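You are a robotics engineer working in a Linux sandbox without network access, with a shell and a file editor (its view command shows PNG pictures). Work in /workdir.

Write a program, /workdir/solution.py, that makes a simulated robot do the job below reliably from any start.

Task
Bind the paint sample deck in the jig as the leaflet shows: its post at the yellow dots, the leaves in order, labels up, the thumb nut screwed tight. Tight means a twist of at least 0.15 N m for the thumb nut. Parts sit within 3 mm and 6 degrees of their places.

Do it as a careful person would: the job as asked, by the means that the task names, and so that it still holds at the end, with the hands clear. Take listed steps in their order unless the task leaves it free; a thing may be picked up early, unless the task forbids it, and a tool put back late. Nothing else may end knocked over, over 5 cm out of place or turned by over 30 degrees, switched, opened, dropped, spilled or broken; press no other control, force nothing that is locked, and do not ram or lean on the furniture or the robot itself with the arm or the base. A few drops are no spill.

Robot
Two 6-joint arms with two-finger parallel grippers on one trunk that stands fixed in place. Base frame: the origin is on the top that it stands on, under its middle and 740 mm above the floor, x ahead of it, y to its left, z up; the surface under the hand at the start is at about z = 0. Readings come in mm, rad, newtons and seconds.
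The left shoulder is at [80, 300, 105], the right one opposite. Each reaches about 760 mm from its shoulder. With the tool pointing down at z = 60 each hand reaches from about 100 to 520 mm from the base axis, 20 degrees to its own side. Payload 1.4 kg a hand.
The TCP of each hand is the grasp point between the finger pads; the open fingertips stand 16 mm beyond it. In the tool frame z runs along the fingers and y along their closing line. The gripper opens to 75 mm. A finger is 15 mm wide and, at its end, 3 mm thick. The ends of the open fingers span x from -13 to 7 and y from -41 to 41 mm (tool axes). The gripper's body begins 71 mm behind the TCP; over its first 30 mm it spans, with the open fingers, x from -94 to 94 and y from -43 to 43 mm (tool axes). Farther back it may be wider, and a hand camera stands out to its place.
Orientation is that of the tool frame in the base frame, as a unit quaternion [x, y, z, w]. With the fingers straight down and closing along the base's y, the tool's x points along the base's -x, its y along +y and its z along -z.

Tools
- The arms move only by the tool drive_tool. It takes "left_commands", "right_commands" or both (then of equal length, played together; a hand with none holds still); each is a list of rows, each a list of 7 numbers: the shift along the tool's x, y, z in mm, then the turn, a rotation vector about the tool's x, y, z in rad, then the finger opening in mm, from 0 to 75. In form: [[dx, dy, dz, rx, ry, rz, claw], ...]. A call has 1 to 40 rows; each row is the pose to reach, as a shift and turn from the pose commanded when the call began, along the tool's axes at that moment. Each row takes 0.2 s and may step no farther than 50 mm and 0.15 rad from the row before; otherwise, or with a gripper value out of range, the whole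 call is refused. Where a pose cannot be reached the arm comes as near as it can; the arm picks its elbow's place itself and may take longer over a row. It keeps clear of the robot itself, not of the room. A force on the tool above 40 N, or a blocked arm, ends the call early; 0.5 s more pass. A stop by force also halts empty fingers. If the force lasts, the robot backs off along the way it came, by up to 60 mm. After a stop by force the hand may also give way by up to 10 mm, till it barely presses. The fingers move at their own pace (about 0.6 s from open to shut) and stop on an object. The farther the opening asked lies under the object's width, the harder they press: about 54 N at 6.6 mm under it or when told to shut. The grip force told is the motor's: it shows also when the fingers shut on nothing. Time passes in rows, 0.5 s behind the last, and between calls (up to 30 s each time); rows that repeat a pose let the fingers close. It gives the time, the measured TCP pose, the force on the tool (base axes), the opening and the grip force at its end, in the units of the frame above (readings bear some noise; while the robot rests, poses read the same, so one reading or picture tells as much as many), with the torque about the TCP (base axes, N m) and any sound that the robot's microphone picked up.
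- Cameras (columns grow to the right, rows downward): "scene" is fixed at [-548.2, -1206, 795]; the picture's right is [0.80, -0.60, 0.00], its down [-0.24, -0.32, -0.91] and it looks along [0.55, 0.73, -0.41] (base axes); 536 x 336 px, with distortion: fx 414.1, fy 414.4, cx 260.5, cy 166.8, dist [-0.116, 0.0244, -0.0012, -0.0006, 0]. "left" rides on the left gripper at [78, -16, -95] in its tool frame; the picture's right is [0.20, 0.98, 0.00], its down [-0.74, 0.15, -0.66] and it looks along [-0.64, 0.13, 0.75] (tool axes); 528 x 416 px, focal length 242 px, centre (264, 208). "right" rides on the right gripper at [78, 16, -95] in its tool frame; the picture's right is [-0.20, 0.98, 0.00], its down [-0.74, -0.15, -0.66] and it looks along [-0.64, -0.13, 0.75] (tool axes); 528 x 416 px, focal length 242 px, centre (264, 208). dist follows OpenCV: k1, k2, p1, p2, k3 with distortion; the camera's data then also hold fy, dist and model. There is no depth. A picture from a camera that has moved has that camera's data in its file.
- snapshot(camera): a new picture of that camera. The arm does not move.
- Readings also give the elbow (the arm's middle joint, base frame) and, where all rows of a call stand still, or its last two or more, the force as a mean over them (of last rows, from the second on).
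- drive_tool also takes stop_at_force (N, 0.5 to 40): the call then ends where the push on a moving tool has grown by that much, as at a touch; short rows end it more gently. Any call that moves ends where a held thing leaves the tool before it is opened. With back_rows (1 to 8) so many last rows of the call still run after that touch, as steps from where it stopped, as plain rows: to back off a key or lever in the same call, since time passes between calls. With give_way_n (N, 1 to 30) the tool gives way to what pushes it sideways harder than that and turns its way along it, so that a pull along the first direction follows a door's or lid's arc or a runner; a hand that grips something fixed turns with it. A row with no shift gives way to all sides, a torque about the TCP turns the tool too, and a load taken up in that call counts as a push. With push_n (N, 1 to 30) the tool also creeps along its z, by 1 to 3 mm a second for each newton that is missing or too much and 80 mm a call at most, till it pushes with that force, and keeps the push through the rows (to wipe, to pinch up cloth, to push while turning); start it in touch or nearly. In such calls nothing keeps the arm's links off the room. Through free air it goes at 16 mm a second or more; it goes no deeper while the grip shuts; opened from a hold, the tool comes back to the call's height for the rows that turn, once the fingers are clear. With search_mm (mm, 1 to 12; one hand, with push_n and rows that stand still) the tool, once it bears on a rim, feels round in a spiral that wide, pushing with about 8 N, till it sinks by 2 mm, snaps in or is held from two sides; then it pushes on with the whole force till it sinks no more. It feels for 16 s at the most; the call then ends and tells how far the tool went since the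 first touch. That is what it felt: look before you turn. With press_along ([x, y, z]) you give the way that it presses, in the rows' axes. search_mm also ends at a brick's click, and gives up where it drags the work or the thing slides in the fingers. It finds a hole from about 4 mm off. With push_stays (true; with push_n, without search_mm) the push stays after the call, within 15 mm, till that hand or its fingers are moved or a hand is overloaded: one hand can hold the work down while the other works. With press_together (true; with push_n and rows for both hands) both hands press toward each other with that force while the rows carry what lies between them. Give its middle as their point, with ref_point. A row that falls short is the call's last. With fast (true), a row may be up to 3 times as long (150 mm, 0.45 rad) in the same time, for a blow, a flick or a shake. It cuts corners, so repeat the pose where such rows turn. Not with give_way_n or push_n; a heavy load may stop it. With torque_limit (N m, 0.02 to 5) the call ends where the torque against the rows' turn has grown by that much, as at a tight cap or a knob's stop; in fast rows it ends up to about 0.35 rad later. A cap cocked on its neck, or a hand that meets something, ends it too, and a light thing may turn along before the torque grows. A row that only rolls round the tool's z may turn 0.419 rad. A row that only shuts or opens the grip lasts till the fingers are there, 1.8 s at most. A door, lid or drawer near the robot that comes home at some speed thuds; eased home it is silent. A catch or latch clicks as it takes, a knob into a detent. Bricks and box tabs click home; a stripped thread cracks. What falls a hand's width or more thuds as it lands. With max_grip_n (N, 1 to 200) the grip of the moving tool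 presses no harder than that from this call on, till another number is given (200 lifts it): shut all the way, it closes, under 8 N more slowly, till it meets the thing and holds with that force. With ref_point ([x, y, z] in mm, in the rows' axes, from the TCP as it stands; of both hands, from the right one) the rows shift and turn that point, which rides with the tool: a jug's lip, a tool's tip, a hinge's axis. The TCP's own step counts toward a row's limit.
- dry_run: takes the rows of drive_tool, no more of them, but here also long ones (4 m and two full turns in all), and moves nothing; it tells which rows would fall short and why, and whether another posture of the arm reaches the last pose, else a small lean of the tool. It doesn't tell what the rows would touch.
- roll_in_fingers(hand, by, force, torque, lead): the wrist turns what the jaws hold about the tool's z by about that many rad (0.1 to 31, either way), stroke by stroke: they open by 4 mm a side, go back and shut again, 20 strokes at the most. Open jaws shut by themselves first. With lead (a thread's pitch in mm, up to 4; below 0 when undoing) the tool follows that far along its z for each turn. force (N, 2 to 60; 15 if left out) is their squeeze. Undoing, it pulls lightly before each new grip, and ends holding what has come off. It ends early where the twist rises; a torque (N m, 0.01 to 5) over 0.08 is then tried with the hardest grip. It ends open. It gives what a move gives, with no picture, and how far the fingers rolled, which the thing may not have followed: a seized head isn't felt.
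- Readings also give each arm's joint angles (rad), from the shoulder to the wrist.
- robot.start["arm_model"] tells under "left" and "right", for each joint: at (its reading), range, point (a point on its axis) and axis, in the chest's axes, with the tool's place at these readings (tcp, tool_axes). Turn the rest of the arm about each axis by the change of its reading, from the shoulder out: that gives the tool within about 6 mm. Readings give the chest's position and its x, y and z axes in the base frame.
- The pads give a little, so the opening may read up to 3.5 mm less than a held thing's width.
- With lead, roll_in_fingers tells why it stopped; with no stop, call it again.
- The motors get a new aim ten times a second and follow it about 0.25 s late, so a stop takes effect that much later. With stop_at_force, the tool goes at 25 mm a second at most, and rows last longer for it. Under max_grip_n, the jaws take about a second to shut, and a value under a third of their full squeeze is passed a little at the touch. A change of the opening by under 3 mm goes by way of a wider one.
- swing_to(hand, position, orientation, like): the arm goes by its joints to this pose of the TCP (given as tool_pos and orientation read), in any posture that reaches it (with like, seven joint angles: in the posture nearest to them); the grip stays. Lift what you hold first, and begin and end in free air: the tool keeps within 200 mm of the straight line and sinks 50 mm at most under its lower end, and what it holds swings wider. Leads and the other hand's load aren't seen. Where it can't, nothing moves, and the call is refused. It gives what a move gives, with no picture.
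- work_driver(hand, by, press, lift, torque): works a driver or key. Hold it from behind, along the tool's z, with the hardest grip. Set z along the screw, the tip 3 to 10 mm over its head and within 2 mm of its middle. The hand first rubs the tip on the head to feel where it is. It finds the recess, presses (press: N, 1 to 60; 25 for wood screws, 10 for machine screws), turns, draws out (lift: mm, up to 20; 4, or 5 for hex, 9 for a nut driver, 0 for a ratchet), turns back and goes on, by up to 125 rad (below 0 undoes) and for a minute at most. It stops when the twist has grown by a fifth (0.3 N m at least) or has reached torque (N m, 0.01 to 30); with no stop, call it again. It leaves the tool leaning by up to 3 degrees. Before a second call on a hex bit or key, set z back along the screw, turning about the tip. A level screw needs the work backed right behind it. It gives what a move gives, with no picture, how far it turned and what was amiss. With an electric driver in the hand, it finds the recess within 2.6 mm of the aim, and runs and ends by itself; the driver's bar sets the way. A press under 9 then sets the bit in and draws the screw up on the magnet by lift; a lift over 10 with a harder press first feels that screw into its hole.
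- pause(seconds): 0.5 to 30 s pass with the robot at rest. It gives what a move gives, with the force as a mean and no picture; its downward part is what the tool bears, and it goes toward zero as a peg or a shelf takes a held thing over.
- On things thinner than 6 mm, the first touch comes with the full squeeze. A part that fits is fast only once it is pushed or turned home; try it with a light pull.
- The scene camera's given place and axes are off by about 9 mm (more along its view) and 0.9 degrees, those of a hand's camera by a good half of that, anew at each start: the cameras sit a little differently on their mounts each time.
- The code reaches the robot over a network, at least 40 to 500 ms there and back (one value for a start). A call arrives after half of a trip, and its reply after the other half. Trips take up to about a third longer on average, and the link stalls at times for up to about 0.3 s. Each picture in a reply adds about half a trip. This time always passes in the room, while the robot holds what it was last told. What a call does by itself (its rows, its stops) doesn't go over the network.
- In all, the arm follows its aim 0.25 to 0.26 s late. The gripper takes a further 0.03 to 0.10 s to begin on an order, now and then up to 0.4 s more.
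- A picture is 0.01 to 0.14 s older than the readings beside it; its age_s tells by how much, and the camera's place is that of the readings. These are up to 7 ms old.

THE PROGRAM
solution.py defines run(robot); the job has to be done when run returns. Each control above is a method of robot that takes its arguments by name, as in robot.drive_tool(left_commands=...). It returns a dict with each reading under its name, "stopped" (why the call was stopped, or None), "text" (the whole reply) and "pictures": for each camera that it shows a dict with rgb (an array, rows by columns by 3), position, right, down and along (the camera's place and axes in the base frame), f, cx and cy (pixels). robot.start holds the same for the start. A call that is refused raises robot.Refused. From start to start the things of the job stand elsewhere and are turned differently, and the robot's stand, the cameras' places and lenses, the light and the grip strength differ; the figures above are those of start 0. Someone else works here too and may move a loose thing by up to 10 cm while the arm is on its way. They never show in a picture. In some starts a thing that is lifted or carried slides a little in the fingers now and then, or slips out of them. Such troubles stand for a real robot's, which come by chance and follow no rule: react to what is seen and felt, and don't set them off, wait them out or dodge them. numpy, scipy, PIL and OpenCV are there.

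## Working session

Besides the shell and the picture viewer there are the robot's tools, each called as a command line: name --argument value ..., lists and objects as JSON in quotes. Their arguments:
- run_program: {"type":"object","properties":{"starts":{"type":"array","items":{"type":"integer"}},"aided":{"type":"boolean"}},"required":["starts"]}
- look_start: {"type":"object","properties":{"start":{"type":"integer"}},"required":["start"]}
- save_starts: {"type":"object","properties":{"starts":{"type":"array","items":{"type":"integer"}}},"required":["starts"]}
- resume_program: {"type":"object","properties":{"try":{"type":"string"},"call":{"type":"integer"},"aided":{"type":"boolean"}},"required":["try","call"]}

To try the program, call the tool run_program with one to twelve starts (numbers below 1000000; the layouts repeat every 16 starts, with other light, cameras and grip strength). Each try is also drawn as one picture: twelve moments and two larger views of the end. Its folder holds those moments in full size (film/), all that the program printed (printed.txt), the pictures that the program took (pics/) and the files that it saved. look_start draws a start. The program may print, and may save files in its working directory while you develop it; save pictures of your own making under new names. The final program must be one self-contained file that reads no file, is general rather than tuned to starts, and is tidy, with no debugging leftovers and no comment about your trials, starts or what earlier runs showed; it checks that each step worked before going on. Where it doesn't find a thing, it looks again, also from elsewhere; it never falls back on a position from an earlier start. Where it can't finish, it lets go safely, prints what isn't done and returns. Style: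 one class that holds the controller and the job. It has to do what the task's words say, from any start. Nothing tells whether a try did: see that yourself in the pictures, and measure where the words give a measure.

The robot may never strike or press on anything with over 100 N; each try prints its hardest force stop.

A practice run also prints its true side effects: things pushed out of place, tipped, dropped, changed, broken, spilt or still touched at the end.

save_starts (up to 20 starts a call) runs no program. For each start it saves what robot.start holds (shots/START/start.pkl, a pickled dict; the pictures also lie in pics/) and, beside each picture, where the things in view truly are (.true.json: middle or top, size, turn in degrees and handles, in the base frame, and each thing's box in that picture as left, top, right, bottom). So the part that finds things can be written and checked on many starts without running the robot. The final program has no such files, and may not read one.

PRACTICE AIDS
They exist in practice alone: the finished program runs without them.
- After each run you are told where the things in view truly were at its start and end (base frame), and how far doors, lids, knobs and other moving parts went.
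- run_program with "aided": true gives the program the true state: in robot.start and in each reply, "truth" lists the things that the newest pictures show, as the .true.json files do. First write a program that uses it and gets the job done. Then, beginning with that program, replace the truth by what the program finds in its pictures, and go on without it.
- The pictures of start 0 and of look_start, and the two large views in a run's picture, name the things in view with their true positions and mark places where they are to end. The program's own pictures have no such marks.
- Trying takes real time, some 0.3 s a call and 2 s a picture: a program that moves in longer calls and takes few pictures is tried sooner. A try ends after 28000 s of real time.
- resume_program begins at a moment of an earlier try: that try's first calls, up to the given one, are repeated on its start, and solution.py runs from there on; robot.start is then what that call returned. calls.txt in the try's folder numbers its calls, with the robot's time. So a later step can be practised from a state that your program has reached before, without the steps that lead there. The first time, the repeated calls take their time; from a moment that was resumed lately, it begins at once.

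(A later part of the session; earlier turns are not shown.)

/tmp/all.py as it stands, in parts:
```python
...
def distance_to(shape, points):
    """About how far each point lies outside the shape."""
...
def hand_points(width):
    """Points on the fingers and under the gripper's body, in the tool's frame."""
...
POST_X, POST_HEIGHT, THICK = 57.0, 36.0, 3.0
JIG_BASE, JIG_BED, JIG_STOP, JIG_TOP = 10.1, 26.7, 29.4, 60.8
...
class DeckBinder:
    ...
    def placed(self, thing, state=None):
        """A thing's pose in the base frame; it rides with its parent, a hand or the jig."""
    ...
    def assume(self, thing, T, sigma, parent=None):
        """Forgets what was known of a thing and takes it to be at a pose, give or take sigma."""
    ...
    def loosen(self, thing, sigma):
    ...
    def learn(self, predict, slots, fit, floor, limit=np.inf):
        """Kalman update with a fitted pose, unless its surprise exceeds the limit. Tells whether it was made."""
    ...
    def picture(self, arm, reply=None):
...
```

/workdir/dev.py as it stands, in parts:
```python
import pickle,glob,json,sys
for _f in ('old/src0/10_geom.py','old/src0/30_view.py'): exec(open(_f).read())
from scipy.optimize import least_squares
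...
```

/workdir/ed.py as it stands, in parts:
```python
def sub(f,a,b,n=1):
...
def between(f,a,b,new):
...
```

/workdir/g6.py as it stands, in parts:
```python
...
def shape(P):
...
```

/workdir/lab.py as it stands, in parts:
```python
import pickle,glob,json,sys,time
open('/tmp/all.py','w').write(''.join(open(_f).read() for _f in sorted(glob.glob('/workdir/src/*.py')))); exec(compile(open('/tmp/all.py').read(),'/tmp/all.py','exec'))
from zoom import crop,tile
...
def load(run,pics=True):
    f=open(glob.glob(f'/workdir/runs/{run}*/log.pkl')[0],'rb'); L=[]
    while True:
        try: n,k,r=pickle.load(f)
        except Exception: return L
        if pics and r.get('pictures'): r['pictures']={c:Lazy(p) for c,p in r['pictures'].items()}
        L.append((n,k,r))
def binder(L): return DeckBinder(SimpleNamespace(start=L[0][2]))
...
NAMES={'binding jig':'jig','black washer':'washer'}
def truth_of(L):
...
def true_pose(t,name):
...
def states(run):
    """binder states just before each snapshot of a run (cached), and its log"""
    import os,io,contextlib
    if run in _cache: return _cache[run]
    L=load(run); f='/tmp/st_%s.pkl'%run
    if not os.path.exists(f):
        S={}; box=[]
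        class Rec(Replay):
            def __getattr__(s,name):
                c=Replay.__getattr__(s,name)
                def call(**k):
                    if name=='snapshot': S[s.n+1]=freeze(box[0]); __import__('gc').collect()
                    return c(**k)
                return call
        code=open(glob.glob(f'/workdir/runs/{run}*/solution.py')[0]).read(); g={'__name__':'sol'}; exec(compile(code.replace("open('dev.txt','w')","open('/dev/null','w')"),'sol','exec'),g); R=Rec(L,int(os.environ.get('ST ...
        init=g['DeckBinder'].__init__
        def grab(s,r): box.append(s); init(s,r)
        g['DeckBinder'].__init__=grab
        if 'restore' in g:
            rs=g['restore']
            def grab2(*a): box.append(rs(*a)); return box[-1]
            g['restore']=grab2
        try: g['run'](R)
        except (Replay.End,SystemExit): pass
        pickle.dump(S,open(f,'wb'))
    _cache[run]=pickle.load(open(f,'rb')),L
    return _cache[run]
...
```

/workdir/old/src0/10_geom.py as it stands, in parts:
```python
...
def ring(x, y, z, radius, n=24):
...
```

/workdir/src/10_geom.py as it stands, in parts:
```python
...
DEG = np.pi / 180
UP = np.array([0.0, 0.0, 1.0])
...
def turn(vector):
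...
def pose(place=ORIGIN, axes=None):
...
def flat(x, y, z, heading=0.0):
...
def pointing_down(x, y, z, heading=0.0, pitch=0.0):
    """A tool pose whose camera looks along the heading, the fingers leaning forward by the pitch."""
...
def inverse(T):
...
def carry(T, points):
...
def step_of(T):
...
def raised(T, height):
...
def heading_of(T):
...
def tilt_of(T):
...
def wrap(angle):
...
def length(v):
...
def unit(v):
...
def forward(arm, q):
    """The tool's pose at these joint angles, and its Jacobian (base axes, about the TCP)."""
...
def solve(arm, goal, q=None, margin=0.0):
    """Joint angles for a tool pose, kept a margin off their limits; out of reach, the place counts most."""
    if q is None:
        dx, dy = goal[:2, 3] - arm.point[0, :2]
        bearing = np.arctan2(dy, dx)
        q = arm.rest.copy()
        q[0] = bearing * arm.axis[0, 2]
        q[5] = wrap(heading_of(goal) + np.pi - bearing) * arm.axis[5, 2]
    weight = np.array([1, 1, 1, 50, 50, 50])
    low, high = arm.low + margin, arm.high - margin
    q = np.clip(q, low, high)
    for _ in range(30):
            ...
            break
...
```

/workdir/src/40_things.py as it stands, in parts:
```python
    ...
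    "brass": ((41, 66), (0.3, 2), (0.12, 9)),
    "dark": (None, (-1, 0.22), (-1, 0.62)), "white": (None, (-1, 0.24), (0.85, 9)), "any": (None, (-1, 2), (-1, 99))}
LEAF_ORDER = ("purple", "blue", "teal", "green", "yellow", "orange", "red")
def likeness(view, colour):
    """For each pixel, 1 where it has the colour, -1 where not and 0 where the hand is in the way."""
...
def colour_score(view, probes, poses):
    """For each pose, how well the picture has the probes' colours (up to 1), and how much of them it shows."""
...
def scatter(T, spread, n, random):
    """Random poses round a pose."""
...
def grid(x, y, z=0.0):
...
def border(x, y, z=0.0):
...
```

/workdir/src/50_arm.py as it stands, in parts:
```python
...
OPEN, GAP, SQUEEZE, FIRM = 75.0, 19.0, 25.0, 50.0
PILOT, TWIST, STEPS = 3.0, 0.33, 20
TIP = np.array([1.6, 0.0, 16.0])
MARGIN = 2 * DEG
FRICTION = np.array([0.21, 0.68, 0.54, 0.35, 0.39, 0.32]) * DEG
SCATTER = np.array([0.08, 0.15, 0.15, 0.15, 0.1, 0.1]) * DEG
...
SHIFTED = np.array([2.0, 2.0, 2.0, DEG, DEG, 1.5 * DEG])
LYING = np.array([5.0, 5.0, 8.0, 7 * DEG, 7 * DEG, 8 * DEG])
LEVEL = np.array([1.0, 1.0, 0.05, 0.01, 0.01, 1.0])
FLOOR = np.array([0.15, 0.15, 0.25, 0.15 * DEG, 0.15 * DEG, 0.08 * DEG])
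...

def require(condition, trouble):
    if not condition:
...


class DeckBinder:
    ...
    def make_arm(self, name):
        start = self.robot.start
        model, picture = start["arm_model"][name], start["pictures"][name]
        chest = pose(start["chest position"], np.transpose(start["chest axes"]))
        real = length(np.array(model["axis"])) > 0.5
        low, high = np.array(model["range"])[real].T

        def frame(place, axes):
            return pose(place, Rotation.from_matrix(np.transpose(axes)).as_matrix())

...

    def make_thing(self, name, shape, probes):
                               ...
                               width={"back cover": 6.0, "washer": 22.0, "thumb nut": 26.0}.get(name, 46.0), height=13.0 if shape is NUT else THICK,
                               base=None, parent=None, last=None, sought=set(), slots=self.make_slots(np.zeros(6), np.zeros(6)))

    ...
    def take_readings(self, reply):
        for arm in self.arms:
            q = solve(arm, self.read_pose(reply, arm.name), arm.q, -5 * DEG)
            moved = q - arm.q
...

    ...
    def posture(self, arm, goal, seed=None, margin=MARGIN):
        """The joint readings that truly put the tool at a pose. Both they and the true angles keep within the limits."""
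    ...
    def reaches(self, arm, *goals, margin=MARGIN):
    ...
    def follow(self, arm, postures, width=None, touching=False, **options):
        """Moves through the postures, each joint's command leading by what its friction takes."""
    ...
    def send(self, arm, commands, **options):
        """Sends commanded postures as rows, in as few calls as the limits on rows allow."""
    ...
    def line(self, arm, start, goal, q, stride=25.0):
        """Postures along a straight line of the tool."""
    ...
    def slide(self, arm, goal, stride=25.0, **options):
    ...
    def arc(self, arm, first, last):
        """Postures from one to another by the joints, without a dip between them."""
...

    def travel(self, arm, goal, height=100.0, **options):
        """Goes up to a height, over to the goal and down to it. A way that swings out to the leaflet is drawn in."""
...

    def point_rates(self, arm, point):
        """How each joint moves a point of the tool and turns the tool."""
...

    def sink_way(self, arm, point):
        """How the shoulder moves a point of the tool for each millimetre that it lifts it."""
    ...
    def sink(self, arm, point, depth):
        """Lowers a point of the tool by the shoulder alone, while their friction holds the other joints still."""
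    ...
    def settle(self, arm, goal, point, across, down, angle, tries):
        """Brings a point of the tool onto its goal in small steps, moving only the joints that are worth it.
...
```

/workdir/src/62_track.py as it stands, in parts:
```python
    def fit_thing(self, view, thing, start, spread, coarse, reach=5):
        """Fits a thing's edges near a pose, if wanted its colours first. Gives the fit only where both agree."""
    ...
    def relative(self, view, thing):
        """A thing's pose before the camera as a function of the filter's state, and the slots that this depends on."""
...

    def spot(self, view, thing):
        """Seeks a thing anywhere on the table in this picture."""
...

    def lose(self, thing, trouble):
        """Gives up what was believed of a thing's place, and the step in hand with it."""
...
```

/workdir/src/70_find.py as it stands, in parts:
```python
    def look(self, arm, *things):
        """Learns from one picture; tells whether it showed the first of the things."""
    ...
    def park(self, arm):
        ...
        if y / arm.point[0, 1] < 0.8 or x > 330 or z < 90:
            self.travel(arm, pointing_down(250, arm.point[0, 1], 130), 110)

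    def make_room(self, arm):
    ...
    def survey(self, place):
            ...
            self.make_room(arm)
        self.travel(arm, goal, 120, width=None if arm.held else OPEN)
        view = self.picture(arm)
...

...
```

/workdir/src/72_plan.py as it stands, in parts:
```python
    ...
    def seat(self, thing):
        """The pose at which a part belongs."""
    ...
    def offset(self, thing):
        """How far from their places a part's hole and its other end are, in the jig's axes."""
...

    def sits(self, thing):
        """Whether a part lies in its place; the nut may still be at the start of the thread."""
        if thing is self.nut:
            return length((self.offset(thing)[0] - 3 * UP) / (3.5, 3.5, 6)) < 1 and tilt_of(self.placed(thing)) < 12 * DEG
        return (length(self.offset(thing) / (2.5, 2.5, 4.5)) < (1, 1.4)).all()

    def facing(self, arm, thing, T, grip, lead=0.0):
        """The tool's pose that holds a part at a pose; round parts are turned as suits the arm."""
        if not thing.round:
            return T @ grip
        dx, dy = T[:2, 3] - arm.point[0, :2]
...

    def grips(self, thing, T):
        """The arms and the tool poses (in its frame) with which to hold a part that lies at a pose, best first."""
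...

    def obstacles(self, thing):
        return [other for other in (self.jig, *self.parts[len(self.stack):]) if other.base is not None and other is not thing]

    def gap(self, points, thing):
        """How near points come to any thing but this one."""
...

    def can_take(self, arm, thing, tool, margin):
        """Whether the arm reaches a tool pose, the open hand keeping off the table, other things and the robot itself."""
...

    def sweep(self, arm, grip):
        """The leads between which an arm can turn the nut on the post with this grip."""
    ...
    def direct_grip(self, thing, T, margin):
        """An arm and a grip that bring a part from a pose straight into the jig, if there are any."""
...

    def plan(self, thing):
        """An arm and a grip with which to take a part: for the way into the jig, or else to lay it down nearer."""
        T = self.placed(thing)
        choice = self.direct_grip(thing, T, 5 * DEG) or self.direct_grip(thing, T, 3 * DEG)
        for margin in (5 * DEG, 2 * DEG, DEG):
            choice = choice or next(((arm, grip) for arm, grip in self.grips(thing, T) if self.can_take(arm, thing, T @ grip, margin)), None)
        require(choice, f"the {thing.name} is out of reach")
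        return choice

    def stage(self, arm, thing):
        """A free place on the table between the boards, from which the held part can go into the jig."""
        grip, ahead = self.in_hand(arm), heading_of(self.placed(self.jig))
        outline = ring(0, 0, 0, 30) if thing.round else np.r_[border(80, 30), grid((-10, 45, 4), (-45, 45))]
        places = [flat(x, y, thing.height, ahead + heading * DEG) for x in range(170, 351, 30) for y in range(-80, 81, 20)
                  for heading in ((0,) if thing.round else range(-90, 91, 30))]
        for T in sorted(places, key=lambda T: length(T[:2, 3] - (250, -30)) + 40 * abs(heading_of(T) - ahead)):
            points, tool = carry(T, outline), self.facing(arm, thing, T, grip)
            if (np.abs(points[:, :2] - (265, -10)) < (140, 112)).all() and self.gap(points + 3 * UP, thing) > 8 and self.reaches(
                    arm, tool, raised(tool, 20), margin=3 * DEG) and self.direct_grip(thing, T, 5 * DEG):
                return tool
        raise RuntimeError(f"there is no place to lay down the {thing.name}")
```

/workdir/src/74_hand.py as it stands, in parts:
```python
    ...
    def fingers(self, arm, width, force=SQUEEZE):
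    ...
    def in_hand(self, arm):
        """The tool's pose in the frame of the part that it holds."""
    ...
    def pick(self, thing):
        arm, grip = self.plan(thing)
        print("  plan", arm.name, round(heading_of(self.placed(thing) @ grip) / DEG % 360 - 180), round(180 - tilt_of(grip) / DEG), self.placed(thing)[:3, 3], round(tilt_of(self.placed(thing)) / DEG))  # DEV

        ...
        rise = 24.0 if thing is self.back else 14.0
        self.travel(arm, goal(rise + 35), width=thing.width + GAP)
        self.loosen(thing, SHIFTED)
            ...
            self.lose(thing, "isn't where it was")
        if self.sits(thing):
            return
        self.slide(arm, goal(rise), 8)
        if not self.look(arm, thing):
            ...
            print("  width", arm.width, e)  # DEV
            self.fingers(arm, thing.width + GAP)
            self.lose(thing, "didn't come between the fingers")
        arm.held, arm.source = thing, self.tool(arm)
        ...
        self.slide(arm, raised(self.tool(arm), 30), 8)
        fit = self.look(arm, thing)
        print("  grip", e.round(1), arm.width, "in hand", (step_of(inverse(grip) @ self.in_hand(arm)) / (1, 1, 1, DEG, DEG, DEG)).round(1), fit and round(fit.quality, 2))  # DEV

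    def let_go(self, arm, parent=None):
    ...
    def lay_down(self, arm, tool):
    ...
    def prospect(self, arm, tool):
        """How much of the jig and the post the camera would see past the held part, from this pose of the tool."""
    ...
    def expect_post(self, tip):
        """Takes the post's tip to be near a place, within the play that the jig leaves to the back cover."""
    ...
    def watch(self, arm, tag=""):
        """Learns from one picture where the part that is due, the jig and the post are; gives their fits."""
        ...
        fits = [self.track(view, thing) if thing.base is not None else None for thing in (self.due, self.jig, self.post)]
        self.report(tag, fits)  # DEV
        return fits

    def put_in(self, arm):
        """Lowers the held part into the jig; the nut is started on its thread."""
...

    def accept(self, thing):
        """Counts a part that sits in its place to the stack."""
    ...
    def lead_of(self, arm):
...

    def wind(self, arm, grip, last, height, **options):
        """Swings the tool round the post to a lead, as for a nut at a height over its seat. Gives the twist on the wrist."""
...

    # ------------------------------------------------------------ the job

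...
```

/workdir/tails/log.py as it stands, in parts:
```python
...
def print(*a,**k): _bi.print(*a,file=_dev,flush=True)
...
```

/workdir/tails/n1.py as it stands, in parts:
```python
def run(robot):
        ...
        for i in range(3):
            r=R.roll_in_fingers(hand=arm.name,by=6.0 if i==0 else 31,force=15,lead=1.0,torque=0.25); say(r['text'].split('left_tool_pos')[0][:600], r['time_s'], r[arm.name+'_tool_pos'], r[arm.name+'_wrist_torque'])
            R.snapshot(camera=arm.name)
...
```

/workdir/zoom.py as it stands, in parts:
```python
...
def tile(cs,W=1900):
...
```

```bash
cd /workdir && cat > /tmp/e2.py <<'EOF'
import sys; sys.path.insert(0,'/workdir')
from ed import *
# A: elbow
sub('10_geom.py','''    low, high = arm.low + margin, arm.high - margin
''','''    low, high = arm.low + margin * np.array([1, 1, 3, 1, 1, 1]), arm.high - margin
''')
sub('50_arm.py','''        low, high = np.array(model["range"])[real].T
''','''        low, high = np.array(model["range"])[real].T
        low[2] = max(low[2], LEAST_BEND)
''')
sub('50_arm.py','arm.q, -5 * DEG)','arm.q, -8 * DEG)')
sub('50_arm.py','MARGIN = 2 * DEG\n','MARGIN, LEAST_BEND = 2 * DEG, 25 * DEG\n')
sub('50_arm.py','PILOT, TWIST, STEPS = 3.0, 0.33, 20','PILOT, TWIST, STEPS = 3.0, 0.3, 20')
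sub('50_arm.py','''def require(''','''def in_work_area(points):
    return (np.abs(points[..., :2] - (360, 70)) < (320, 470)).all(-1)


def intrusion(points):
    """How far points reach into the room that is left to the leaflet ahead, and to the tub on the right."""
    x, y, z = points.T
    return np.array([np.minimum(y + 105, x - 385 - 0.5 * z).max(), np.min([x - 220, -333 - y, -z - 0.3 * y], axis=0).max()])


def require(''')
sub('50_arm.py','last=None, sought=set(),','last=None, sought=set(), tries=0,')
# B: travel
between('50_arm.py','    def travel(','    def point_rates','''    def travel(self, arm, goal, height=82.0, **options):
        """Lifts hand and load to a height, goes over to the goal and down to it. A way that swings out too far is drawn in."""
        start, points = self.tool(arm), hand_points(arm.width if arm.held else OPEN)
        if arm.held:
            points = np.r_[points, carry(inverse(self.in_hand(arm)), arm.held.shape.point)]
        above_start, above_goal = (raised(T, max(0.0, height - carry(T, points)[:, 2].min())) for T in (start, goal))
        allowed = np.maximum(intrusion(carry(above_start, points)), intrusion(carry(above_goal, points))).clip(0) + 5

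        def excess(way):
            return max(0.0, *((intrusion(carry(self.tool(arm, q=q), points)) - allowed).max() for q in way))

        postures = [arm.q] + (self.line(arm, start, above_start, arm.q) if above_start[2, 3] > start[2, 3] + 3 else [])
        first, last = postures[-1], self.posture(arm, above_goal)
        way = self.arc(arm, first, last)
        halfway = forward(arm, way[len(way) // 2])[0]
        for share in (1.0, 0.85, 0.7, 0.55):
            if excess(way) > 0:
                halfway[:2, 3] = share * (start + goal)[:2, 3] / 2 + (1 - share) * arm.point[0, :2]
                middle = solve(arm, halfway, (first + last) / 2, MARGIN)
                way = min(way, self.arc(arm, first, middle) + self.arc(arm, middle, last), key=excess)
        if excess(way) > 0: print("  EXCESS", round(excess(way)), start[:3, 3].round(), goal[:3, 3].round())  # DEV
        if above_goal[2, 3] > goal[2, 3]:
            way += self.line(arm, above_goal, goal, last, 15.0)
        return self.follow(arm, postures[1:] + way, **options)

''')
sub('70_find.py','arm.point[0, 1], 130), 110)','arm.point[0, 1], 130), 95)')
sub('70_find.py','goal, 120, width','goal, 105, width')
# C, E: searching
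between('62_track.py','    def spot(','    def lose(','''    def search(self, view, thing, poses, spread, reverse):
        """Sound fits of a thing, the best first, from the likeliest of many poses and if wanted from their reverse."""
        to_camera, fits = inverse(self.camera(view.arm)), []
        score = colour_score(view if thing is view.arm.held else view.past_load, thing.probes, to_camera @ poses)[0]
        for _ in range(4):
            i = score.argmax()
            if score[i] < 0.2:
                break
            for heading in (0, np.pi)[:1 + reverse]:
                fits.append(self.fit_thing(view, thing, to_camera @ poses[i] @ flat(0, 0, 0, heading), spread, True))
            score[length(poses[:, :3, 3] - poses[i, :3, 3]) < (15 if thing.round else 30)] = -1
        return sorted((fit for fit in fits if fit and fit.quality > 0.55 and fit.colour > 0.35 and fit.quality + fit.colour > 1.2),
                      key=lambda fit: -fit.merit)

    def spot(self, view, thing):
        """Seeks a thing anywhere on the table in this picture. A part that was lost may lie high or aslant."""
        colour, _, points = thing.probes[0]
        v, u = np.nonzero(cv2.blur(likeness(view.past_load, colour), (3, 3)) > 0.5)
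        camera, height = self.camera(view.arm), 0.0 if thing is self.jig else 16.0
        rays = np.c_[(np.c_[u, v] - view.centre) / view.f, np.ones(len(u))] @ camera[:3, :3].T
        rays /= np.minimum(rays[:, 2:], -1e-3)
        ways = rays * (height + points[0, 2] - camera[2, 3])
        near = np.flatnonzero((length(ways) < (350 if thing.round else 480)) & in_work_area(camera[:3, 3] + ways))
        if len(near) < 25:
            return False
        n, lost = 2500 if thing.round else 8000, thing.last is not None and thing is not self.jig
        aslant = lost * (self.random.random(n) < 0.7)
        axes = Rotation.from_rotvec(np.outer(self.random.uniform(-np.pi, np.pi, n), UP)) * Rotation.from_rotvec(
            self.random.normal(size=(n, 3)) * np.outer(aslant, (18 * DEG, 10 * DEG, 0)))
        heights = height + points[0, 2] + aslant * self.random.uniform(-12, 50, n)
        poses = np.tile(np.eye(4), (n, 1, 1))
        poses[:, :3, :3] = axes.as_matrix()
        poses[:, :3, 3] = camera[:3, 3] + rays[self.random.choice(near, n)] * (heights - camera[2, 3])[:, None] - axes.apply(
            points[self.random.integers(len(points), size=n)])
        sigma = LYING * LEVEL if thing is self.jig else LYING * (1, 1, 1, 2, 2, 1) if thing is self.nut or lost else LYING
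        for fit in self.search(view, thing, poses, np.diag(np.square(sigma + SHIFTED * 2)), not thing.round):
            T = camera @ fit.pose
            if fit.shown > (0.7 if thing.round else 0.55) and in_work_area(T[:3, 3]) and -15 < T[2, 3] < 90:
                self.assume(thing, flat(*T[:2, 3], height, heading_of(T)), sigma * (3, 3, 1 + 2 * lost, 1 + lost, 1 + lost, 1))
                if self.learn(*self.relative(view, thing), fit, FLOOR, 25):
                    return True
                thing.base = None
        return False

    def regain(self, view, thing):
        """Seeks the held part where it may have slid or swung to in the fingers."""
        T, pivot = self.placed(thing), pose(carry(self.in_hand(view.arm), TIP - 5 * UP))
        sigma = np.array([6, 6, 6, 8 * DEG, 15 * DEG, (70 if thing is self.back else 8) * DEG])
        poses = scatter(T @ pivot, np.diag(np.square(sigma)), 6000, self.random)[0] @ inverse(pivot)
        for fit in self.search(view, thing, poses, np.diag(np.square(3 * SHIFTED)), False):
            found = self.camera(view.arm) @ fit.pose
            if distance_to(thing.shape, carry(inverse(found) @ self.tool(view.arm), [TIP - 5 * UP]))[0] < 12:
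                self.assume(thing, found, 3 * SHIFTED, view.arm)
                self.learn(*self.relative(view, thing), fit, FLOOR)
                print("  REGAINED", (step_of(inverse(T) @ found) / (1, 1, 1, DEG, DEG, DEG)).round())  # DEV
                return fit
        return None

''')
sub('40_things.py','"dark": (None, (-1, 0.22), (-1, 0.62))','"dark": (None, (-1, 0.28), (-1, 0.6))')
# G: planning
between('72_plan.py','    def sits(','    def facing','''    def sits(self, thing):
        """Whether a part lies in its place; the nut may still be at the start of the thread."""
        off = self.offset(thing)
        if thing is self.nut:
            return length((off[0] - 3 * UP) / (3.5, 3.5, 6)) < 1 and tilt_of(self.placed(thing)) < 12 * DEG
        if thing is self.back and off[:, 2].max() > 1.5 + 0.4 * thing.tries:
            return False
        return (length(off / (2.5, 2.5, 4.5)) < (1, 1.4)).all()

''')
between('72_plan.py','    def grips(','    def obstacles','''    def grips(self, thing, T, awkward=False):
        """The arms and the tool poses (in its frame) with which to hold a part that lies at a pose, best first.

        For a part that lies awkwardly there are more, in an order that varies from try to try.
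        """
        plate = thing is not self.back and not thing.round
        usual = (POST_X, 20) if thing is self.back else (0, -11) if thing is self.nut else (0, -4.5) if thing.round else (18, -5)
        places = (18, 34, 0, -20, -40, 52, -56, 70, -70) if awkward and plate else usual[:1]
        inward, hand, options = unit((self.placed(self.jig) - T)[:2, 3]), hand_points(thing.width + GAP)[::3], []
        for arm, x, rise, heading, pitch in itertools.product(
                self.arms, places, (0, 2.7)[:1 + awkward], range(0, 360, 180 if plate else 20), range(0, 36, 5)):
            grip = pointing_down(x, 0, usual[1] + rise, heading * DEG, pitch * DEG) @ pose(-TIP)
            tool = T @ grip
            stretch = length(tool[:2, 3] - arm.point[0, :2])
            cost = stretch / 100 + abs(pitch - 9) / 10 + 8 * abs(tool[2, 1]) + tool[:2, 0] @ inward + abs(x - usual[0]) / 30 + rise / 2
            cost += intrusion(carry(tool, hand)).clip(0).sum() / 15 + (thing is self.back) * np.cos(heading * DEG) ** 2
            if stretch < 620:
                options.append((cost + awkward * thing.tries * self.random.random(), arm, grip))
        return [option[1:] for option in sorted(options, key=lambda option: option[0])]

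''')
between('72_plan.py','    def can_take(','    def sweep','''    def can_take(self, arm, thing, tool, margin, opening=GAP, room=1.0):
        """Whether the arm reaches a tool pose, the hand keeping off the table, other things and the robot itself."""
        wide, shut = (carry(tool, hand_points(thing.width + extra)) for extra in (opening, -6))
        if wide[:, 2].min() < -6 or self.gap(wide, thing) < room or self.gap(shut, thing) < room - 1.5:
            return False
        if not self.reaches(arm, tool, raised(tool, 25), margin=margin):
            return False
        back = inverse(forward(arm, arm.q + arm.lag)[0])
        steps = (step_of(back @ forward(arm, self.posture(arm, raised(tool, height)))[0]) for height in (60, -5))
        reply = self.robot.dry_run(**{arm.name + "_commands": [[*map(float, step), OPEN] for step in steps]})
        if "every row" not in reply["text"]: print("  dry", reply["text"][:100])  # DEV
        return "row 2: the arm would meet the robot" not in reply["text"]

    def can_seat(self, arm, thing, grip, margin):
        """Whether the arm brings a part into its place with this grip, the fingers passing the jig's guides."""
        tool = self.facing(arm, thing, self.seat(thing), grip)
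        hand = carry(inverse(self.placed(self.jig)) @ raised(tool, 4), hand_points(thing.width + GAP - 4))
        return distance_to(self.jig.shape, hand).min() > 0 and self.reaches(
            arm, tool, raised(tool, 42 - THICK * len(self.stack)), margin=margin)

''')
between('72_plan.py','    def plan(',None,'''    def plan(self, thing):
        """An arm, a grip and an opening with which to take a part: for the way into the jig, or else to lay it down better."""
        T = self.placed(thing)
        direct = thing.tries < 3 and (self.direct_grip(thing, T, 5 * DEG) or self.direct_grip(thing, T, 3 * DEG))
        if direct:
            return *direct, GAP
        grips = self.grips(thing, T, True)
        for margin, opening, room in ((5, GAP, 1.0), (3, 11.0, 1.0), (2, 11.0, -1.0), (1, 9.0, -2.5)):
            for arm, grip in grips:
                if self.can_take(arm, thing, T @ grip, margin * DEG, opening, room):
                    return arm, grip, opening
        raise RuntimeError(f"the {thing.name} is out of reach")

    def stage(self, arm, thing):
        """The tool's pose at a free place on the table, if may be one from which the held part can go into the jig."""
        grip, ahead, free = self.in_hand(arm), heading_of(self.placed(self.jig)), []
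        outline = ring(0, 0, 0, 30) if thing.round else np.r_[border(80, 30), grid((-10, 45, 4), (-45, 45))]
        places = [flat(x, y, thing.height, ahead + heading * DEG) for x in range(170, 351, 30) for y in range(-80, 81, 20)
                  for heading in ((0,) if thing.round else range(-180, 180, 30))]
        for T in sorted(places, key=lambda T: length(T[:2, 3] - (250, -30)) + 40 * abs(wrap(heading_of(T) - ahead))):
            points, tool = carry(T, outline), self.facing(arm, thing, T, grip)
            if (np.abs(points[:, :2] - (265, -10)) < (140, 112)).all() and self.gap(points + 3 * UP, thing) > 8 and self.reaches(
                    arm, tool, raised(tool, 20), margin=3 * DEG):
                if self.direct_grip(thing, T, 5 * DEG):
                    return tool
                free.append(tool)
                if len(free) > 25:
                    break
        return free[0] if free else arm.source
''')
# handling
sub('74_hand.py','arm, grip = self.plan(thing)','arm, grip, opening = self.plan(thing)')
sub('74_hand.py','round(tilt_of(self.placed(thing)) / DEG))  # DEV','round(tilt_of(self.placed(thing)) / DEG), carry(grip, TIP).round(), opening)  # DEV')
sub('74_hand.py','self.travel(arm, goal(rise + 35), width=thing.width + GAP)','self.travel(arm, goal(rise + 35), width=thing.width + opening)')
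sub('74_hand.py','''        if self.sits(thing):
            return
''','''        if self.sits(thing) or not self.reaches(arm, goal(), margin=DEG):
            return
        thing.tries += 1
''')
sub('74_hand.py','''            self.fingers(arm, thing.width + GAP)
            self.lose''','''            self.fingers(arm, thing.width + opening)
            self.lose''')
sub('74_hand.py','''        fit = self.look(arm, thing)
''','''        fit = self.watch(arm, "lifted")[0]
''')
sub('74_hand.py','''        self.report(tag, fits)''','''        if arm.held and not fits[0]:
            fits[0] = self.regain(view, arm.held)
        self.report(tag, fits)''')
between('74_hand.py','    def put_in(','    def accept','''    def approach(self, arm, goal, top):
        """Brings the held part over the jig, after a look from beside it. Makes sure of both."""
        thing = arm.held
        self.make_room(arm)
        self.travel(arm, max((goal(top + 22, (0, y)) for y in (0, -35, 35, -60, 60)), key=lambda tool: self.prospect(arm, tool)))
        self.loosen(self.jig, SHIFTED * LEVEL)
        seen, jig, _ = self.watch(arm, "aside")
        if not jig or jig.colour < 0.45:
            self.lose(self.jig, "isn't where it was")
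        require(self.can_seat(arm, thing, self.in_hand(arm), DEG), f"the {thing.name} has shifted in the fingers")
        self.slide(arm, goal(top + 10 + 10 * (not seen)), 10)
        if not self.watch(arm, "over")[0] and not seen:
            self.lay_down(arm, self.stage(arm, thing))
            raise RuntimeError(f"the {thing.name} wasn't to be seen in the fingers")

    def put_in(self, arm):
        """Lowers the held part into the jig; the nut is started on its thread."""
        thing = arm.held
        bottom = np.array([0 if thing.round else POST_X, 0, -thing.height])
        entry = JIG_STOP - JIG_BED if thing is self.back else POST_HEIGHT - THICK * (len(self.stack) - 1)
        depth = PILOT if thing is self.nut else min(entry, 8.0)
        first, last = self.sweep(arm, self.in_hand(arm)) if thing is self.nut else (0.0, 0.0)
        bias = np.zeros(3)

        def goal(height, aside=(0, 0)):
            return self.facing(arm, thing, self.seat(thing) @ pose((*aside, height) - bias), self.in_hand(arm), 0.7 * first)

        self.approach(arm, goal, JIG_TOP - JIG_BED if thing is self.back else entry)
        outward = unit((self.sink_way(arm, TIP) @ self.seat(thing)[:3, :3])[:2])
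        aims = [0.3 * outward] + [1.1 * turn(a * DEG * UP)[:2, :2] @ outward for a in (0, 120, 240)]
        if thing is self.back:
            self.settle(arm, goal(JIG_TOP - JIG_BED + 6), carry(inverse(self.in_hand(arm)), (-58, 0, 0)), 1.5, 3, 1.5 * DEG, 4)
            self.slide(arm, goal(entry + 9), 4)
            self.watch(arm, "low")
            aims = [(-0.5, 0), (-1.5, 0), (0.5, 0)]
        # The nut sinks too little to judge by eye alone, so it first feels for the height of the post's tip.
        feeler = -3.5 * outward
        for aim in [feeler] * (thing is self.nut) + aims:
            for _ in range(3):
                point = carry(inverse(self.in_hand(arm)), bottom)
                way = self.sink_way(arm, point)
                self.settle(arm, pose(5 * way) @ goal(entry - 0.5, aim), point, 0.55, 2.0, 1.5 * DEG, 8)
                self.watch(arm, "aim")
                off = self.offset(thing)[0] + bias
                miss = (off - (off[2] - entry + 0.5) * way @ self.seat(thing)[:3, :3])[:2] - aim
                print("        miss", miss.round(1))  # DEV
                if length(miss) < 0.75:
                    break
            self.sink(arm, point, off[2] - entry + depth + 3)
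            if thing is self.back:
                self.slide(arm, goal(-2, (2.2, 0)), 2, touching=True)
            self.loosen(thing, 0.5 * SHIFTED)
            self.loosen(self.jig, 0.2 * SHIFTED * LEVEL)
            self.watch(arm, "sunk")
            off = self.offset(thing) + bias
            if aim is not feeler and (off[:, 2].max() < 2.4 + 0.3 * thing.tries if thing is self.back else off[0, 2] < entry - 0.6 * depth):
                break
            # Where the part came to rest tells how far off its distance from the camera was judged.
            sight = carry(inverse(self.seat(thing)), self.camera(arm)[:3, 3]) - bottom - off[0]
            bias += sight / sight[2] * np.clip(entry - 0.4 - off[0, 2], -2.5, 2.5) * (thing is not self.back)
            print("  FELT" if aim is feeler else "  MISS", bias)  # DEV
            self.sink(arm, point, -depth - 6)
            self.watch(arm, "up")
        else:
            raise RuntimeError(f"the {thing.name} won't go in")
        if thing is self.nut:
            self.wind(arm, self.in_hand(arm), last, entry - depth - bias[2], PRESS, torque_limit=TWIST)
        elif thing is not self.back:
            self.slide(arm, goal(1), 3, touching=True)
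        self.let_go(arm, self.jig)
        self.loosen(self.jig, 0.5 * SHIFTED * LEVEL)
        if thing is not self.back:
            self.expect_post(self.placed(self.post)[:3, 3])
        if not self.watch(arm, "done")[0]:
            self.lose(thing, "isn't to be seen in the jig")

''')
between('74_hand.py','    def wind(','    # ------------------------------------------------------------ the job','''    def wind(self, arm, grip, last, height, press=0.0, **options):
        """Swings the tool round the post to a lead, as for a nut at a height over its seat. Gives the twist on the wrist.

        Joints that hardly move get no lead for their friction, and the command lies lower by press, so that the deck stays down.
        """
        first, place, postures = self.lead_of(arm), raised(self.seat(self.nut), height), [arm.q]
        for lead in np.linspace(first, last, int(abs(last - first) / (8 * DEG)) + 2)[1:]:
            postures.append(self.posture(arm, self.facing(arm, self.nut, place, grip, lead), postures[-1], MARGIN / 3))
        lags = arm.band.mean(0) + 0.4 * (arm.band[1] - arm.band[0]) * np.tanh(np.diff(postures, axis=0) / (0.5 * DEG))
        lags[:, 1] -= press / self.point_rates(arm, TIP)[2, 1]
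        reply = self.send(arm, list(np.clip(postures[1:] + lags, arm.low + 1e-3, arm.high - 1e-3)), **options)
        return reply[arm.name + "_wrist_torque"] @ forward(arm, arm.q)[0][:3, 2]

    def tighten(self):
        """Turns the nut down stroke by stroke, until it lies on the washer and withstands the twist."""
        nut, opening = self.nut, self.nut.width + GAP - 4
        grips = [pointing_down(0, 0, -10, 0, pitch * DEG) @ pose(-TIP * UP) for pitch in (0, 3, 6, 10, 15, 20, 25, 30)]
        (first, last), arm, grip = max(((self.sweep(arm, grip), arm, grip) for grip in grips for arm in self.arms),
                                       key=lambda option: option[0][0] - option[0][1] + tilt_of(option[2]))
        print("  tighten", arm.name, first / DEG, last / DEG, round(180 - tilt_of(grip) / DEG))  # DEV
        require(first - last > 30 * DEG, "the thumb nut can't be turned where it is")

        def goal(height):
            return self.facing(arm, nut, raised(self.seat(nut), height), grip, first)

        self.make_room(arm)
        self.travel(arm, goal(28), width=opening)
        self.loosen(self.jig, SHIFTED * LEVEL)
        if not self.watch(arm, "above")[1]:
            self.lose(self.jig, "isn't where it was")
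        self.slide(arm, goal(max(self.offset(nut)[0, 2], 0.0)), 4)
        idle = []
        for _ in range(int(9 * 2 * np.pi / (first - last))):
            self.loosen(nut, 0.5 * SHIFTED)
            if not self.watch(arm, "stroke")[0] or not self.sits(nut):
                self.lose(nut, "isn't on the post")
            height = max(self.offset(nut)[0, 2], 0.0)
            self.settle(arm, goal(height), TIP * UP, 1.2, 2.0, 2 * DEG, 3)
            self.fingers(arm, 0, FIRM if height < 3.5 else SQUEEZE)
            require(abs(arm.width - nut.width + 2) < 3.5, "the thumb nut didn't come between the fingers")
            twist = -self.wind(arm, grip, first - 10 * DEG, height, PRESS) - max(idle, default=0.15) if height < 3.5 else 0.0
            print("      width", arm.width, "twist", round(twist, 2), "idle", np.round(idle[-1:], 2))  # DEV
            if twist < 0.8 * TWIST:
                self.wind(arm, grip, last, height, PRESS, torque_limit=float(np.clip(TWIST - twist, 0.15, TWIST)))
            self.fingers(arm, opening)
            if twist >= 0.8 * TWIST:
                self.slide(arm, raised(self.tool(arm), 45), 8)
                self.watch(arm, "tight")  # DEV
                return self.accept(nut)
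            idle.append(abs(self.wind(arm, grip, first, height)))
        raise RuntimeError("the thumb nut doesn't get tight")

''')
sub('50_arm.py','PILOT, TWIST, STEPS = 3.0, 0.3, 20','PILOT, PRESS, TWIST, STEPS = 3.0, 6.0, 0.3, 20')
EOF
python3 /tmp/e2.py && grep -n "def travel" -A3 src/50_arm.py | head -5; cat > t21.py <<'EOF'
from lab import *
# spot() on the first survey pictures of all whole runs: hits, misses and false finds
import collections,gc
C=collections.Counter(); half=int(sys.argv[1])
runs=[d.split('/')[-1] for d in sorted(glob.glob('runs/*_start*')) if glob.glob(d+'/log.pkl')][half::2]
for run in runs:
    try:
        L=load(run)
        if 'arm_model' not in L[0][2] or L[0][2]['time_s']>0: continue
    except Exception: continue
    lay=int(run.split('start')[1])%16; tr={}
    for f in glob.glob(f'shots/{lay}/**/*.true.json',recursive=True):
        d=json.load(open(f)); tr.update({NAMES.get(t['name'],t['name'].replace(' sample','')):t for t in (d['things'] if isinstance(d,dict) else d)})
    b=binder(L)
    for a in b.arms: b.picture(a,L[0][2])
    n=0
    for c,(name,k,r) in enumerate(L[1:260],1):
        if 'left_tool_pos' in r:
            b.take_readings(r)
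            if min(a.width for a in b.arms)<20: break
        if name!='snapshot' or k['camera']=='scene': continue
        arm=b.arms[k['camera']=='right']
        if b.tool(arm)[2,3]<110: continue
        n+=1
        if n>9: break
        t2=truth_of(L[:c+1]); tr.update(t2); v=b.picture(arm,r); st=b.state.copy(),b.spread.copy()
        for t in (b.jig,b.back,b.washer,b.nut,b.parts[1+c%8]):
            ok=b.spot(v,t); P=b.placed(t) if ok else None; t.base=None; b.state,b.spread=st[0].copy(),st[1].copy()
            if t.name not in tr: C['unknown',ok]+=1; continue
            T=true_pose(tr[t.name],t.name); tc=inverse(b.camera(arm)); vis=colour_score(v,t.probes,(tc@T)[None])[1][0]>0.9 and length((tc@T)[:3,3])<(320 if t.round else 420)
            key=t.name.split()[-1] if t is not b.back else 'back'
            if ok and (length((P-T)[:2,3])>35 or (not t.round and abs(wrap(heading_of(P)-heading_of(T)))>.4)): C[key,'false']+=1; print('FALSE',run,c,t.name,P[:3,3].round(),round(tilt_of(P)/DEG),round(heading_of(P)/DEG),T[:3,3].round(),round(heading_of(T)/DEG),flush=True)
            elif ok: C[key,'hit']+=1
            elif vis: C[key,'miss']+=1; print('miss',run,c,t.name,round(length((tc@T)[:3,3])),flush=True)
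print(sorted(C.items()))
EOF
export OMP_NUM_THREADS=1; (timeout 500 python3 t21.py 0 > /tmp/a0.txt 2>&1 &  timeout 500 python3 t21.py 1 > /tmp/a1.txt 2>&1; wait); cat /tmp/a0.txt /tmp/a1.txt | cut -c1-400
```

```text
204:    def travel(self, arm, goal, height=82.0, **options):
205-        """Lifts hand and load to a height, goes over to the goal and down to it. A way that swings out too far is drawn in."""
206-        start, points = self.tool(arm), hand_points(arm.width if arm.held else OPEN)
207-        if arm.held:
FALSE 008_start107 10 thumb nut [ 299. -208.   18.] 32 -37 [ 246. -275.   22.] -52
miss 008_start111 25 thumb nut 245
miss 008_start111 27 thumb nut 232
FALSE 008_start98 6 back cover [ 141. -201.   16.] 7 81 [ 152. -250.    4.] 82
FALSE 010_start2 4 yellow leaf [ 585. -192.    9.] 14 -85 [ 521. -213.   21.] -90
FALSE 012_start2 6 back cover [ 161. -248.    6.] 4 -95 [ 152. -250.    4.] 82
FALSE 022_start215 10 back cover [ 113. -102.    8.] 5 76 [ 116. -105.    4.] -101
[(('back', 'false'), 3), (('back', 'hit'), 13), (('jig', 'hit'), 40), (('leaf', 'false'), 1), (('leaf', 'hit'), 24), (('nut', 'false'), 1), (('nut', 'hit'), 15), (('nut', 'miss'), 2), (('unknown', False), 21), (('unknown', True), 2), (('washer', 'hit'), 13)]
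miss 008_start110 27 thumb nut 272
miss 010_start1 8 back cover 411
miss 010_start1 8 thumb nut 255
FALSE 022_start208 4 yellow leaf [ 552. -194.   15.] 8 -89 [ 521. -213.   21.] -90
miss 022_start214 6 back cover 409
[(('back', 'hit'), 28), (('back', 'miss'), 2), (('jig', 'hit'), 35), (('leaf', 'false'), 1), (('leaf', 'hit'), 28), (('nut', 'hit'), 9), (('nut', 'miss'), 2), (('unknown', False), 21), (('washer', 'hit'), 9)]
```

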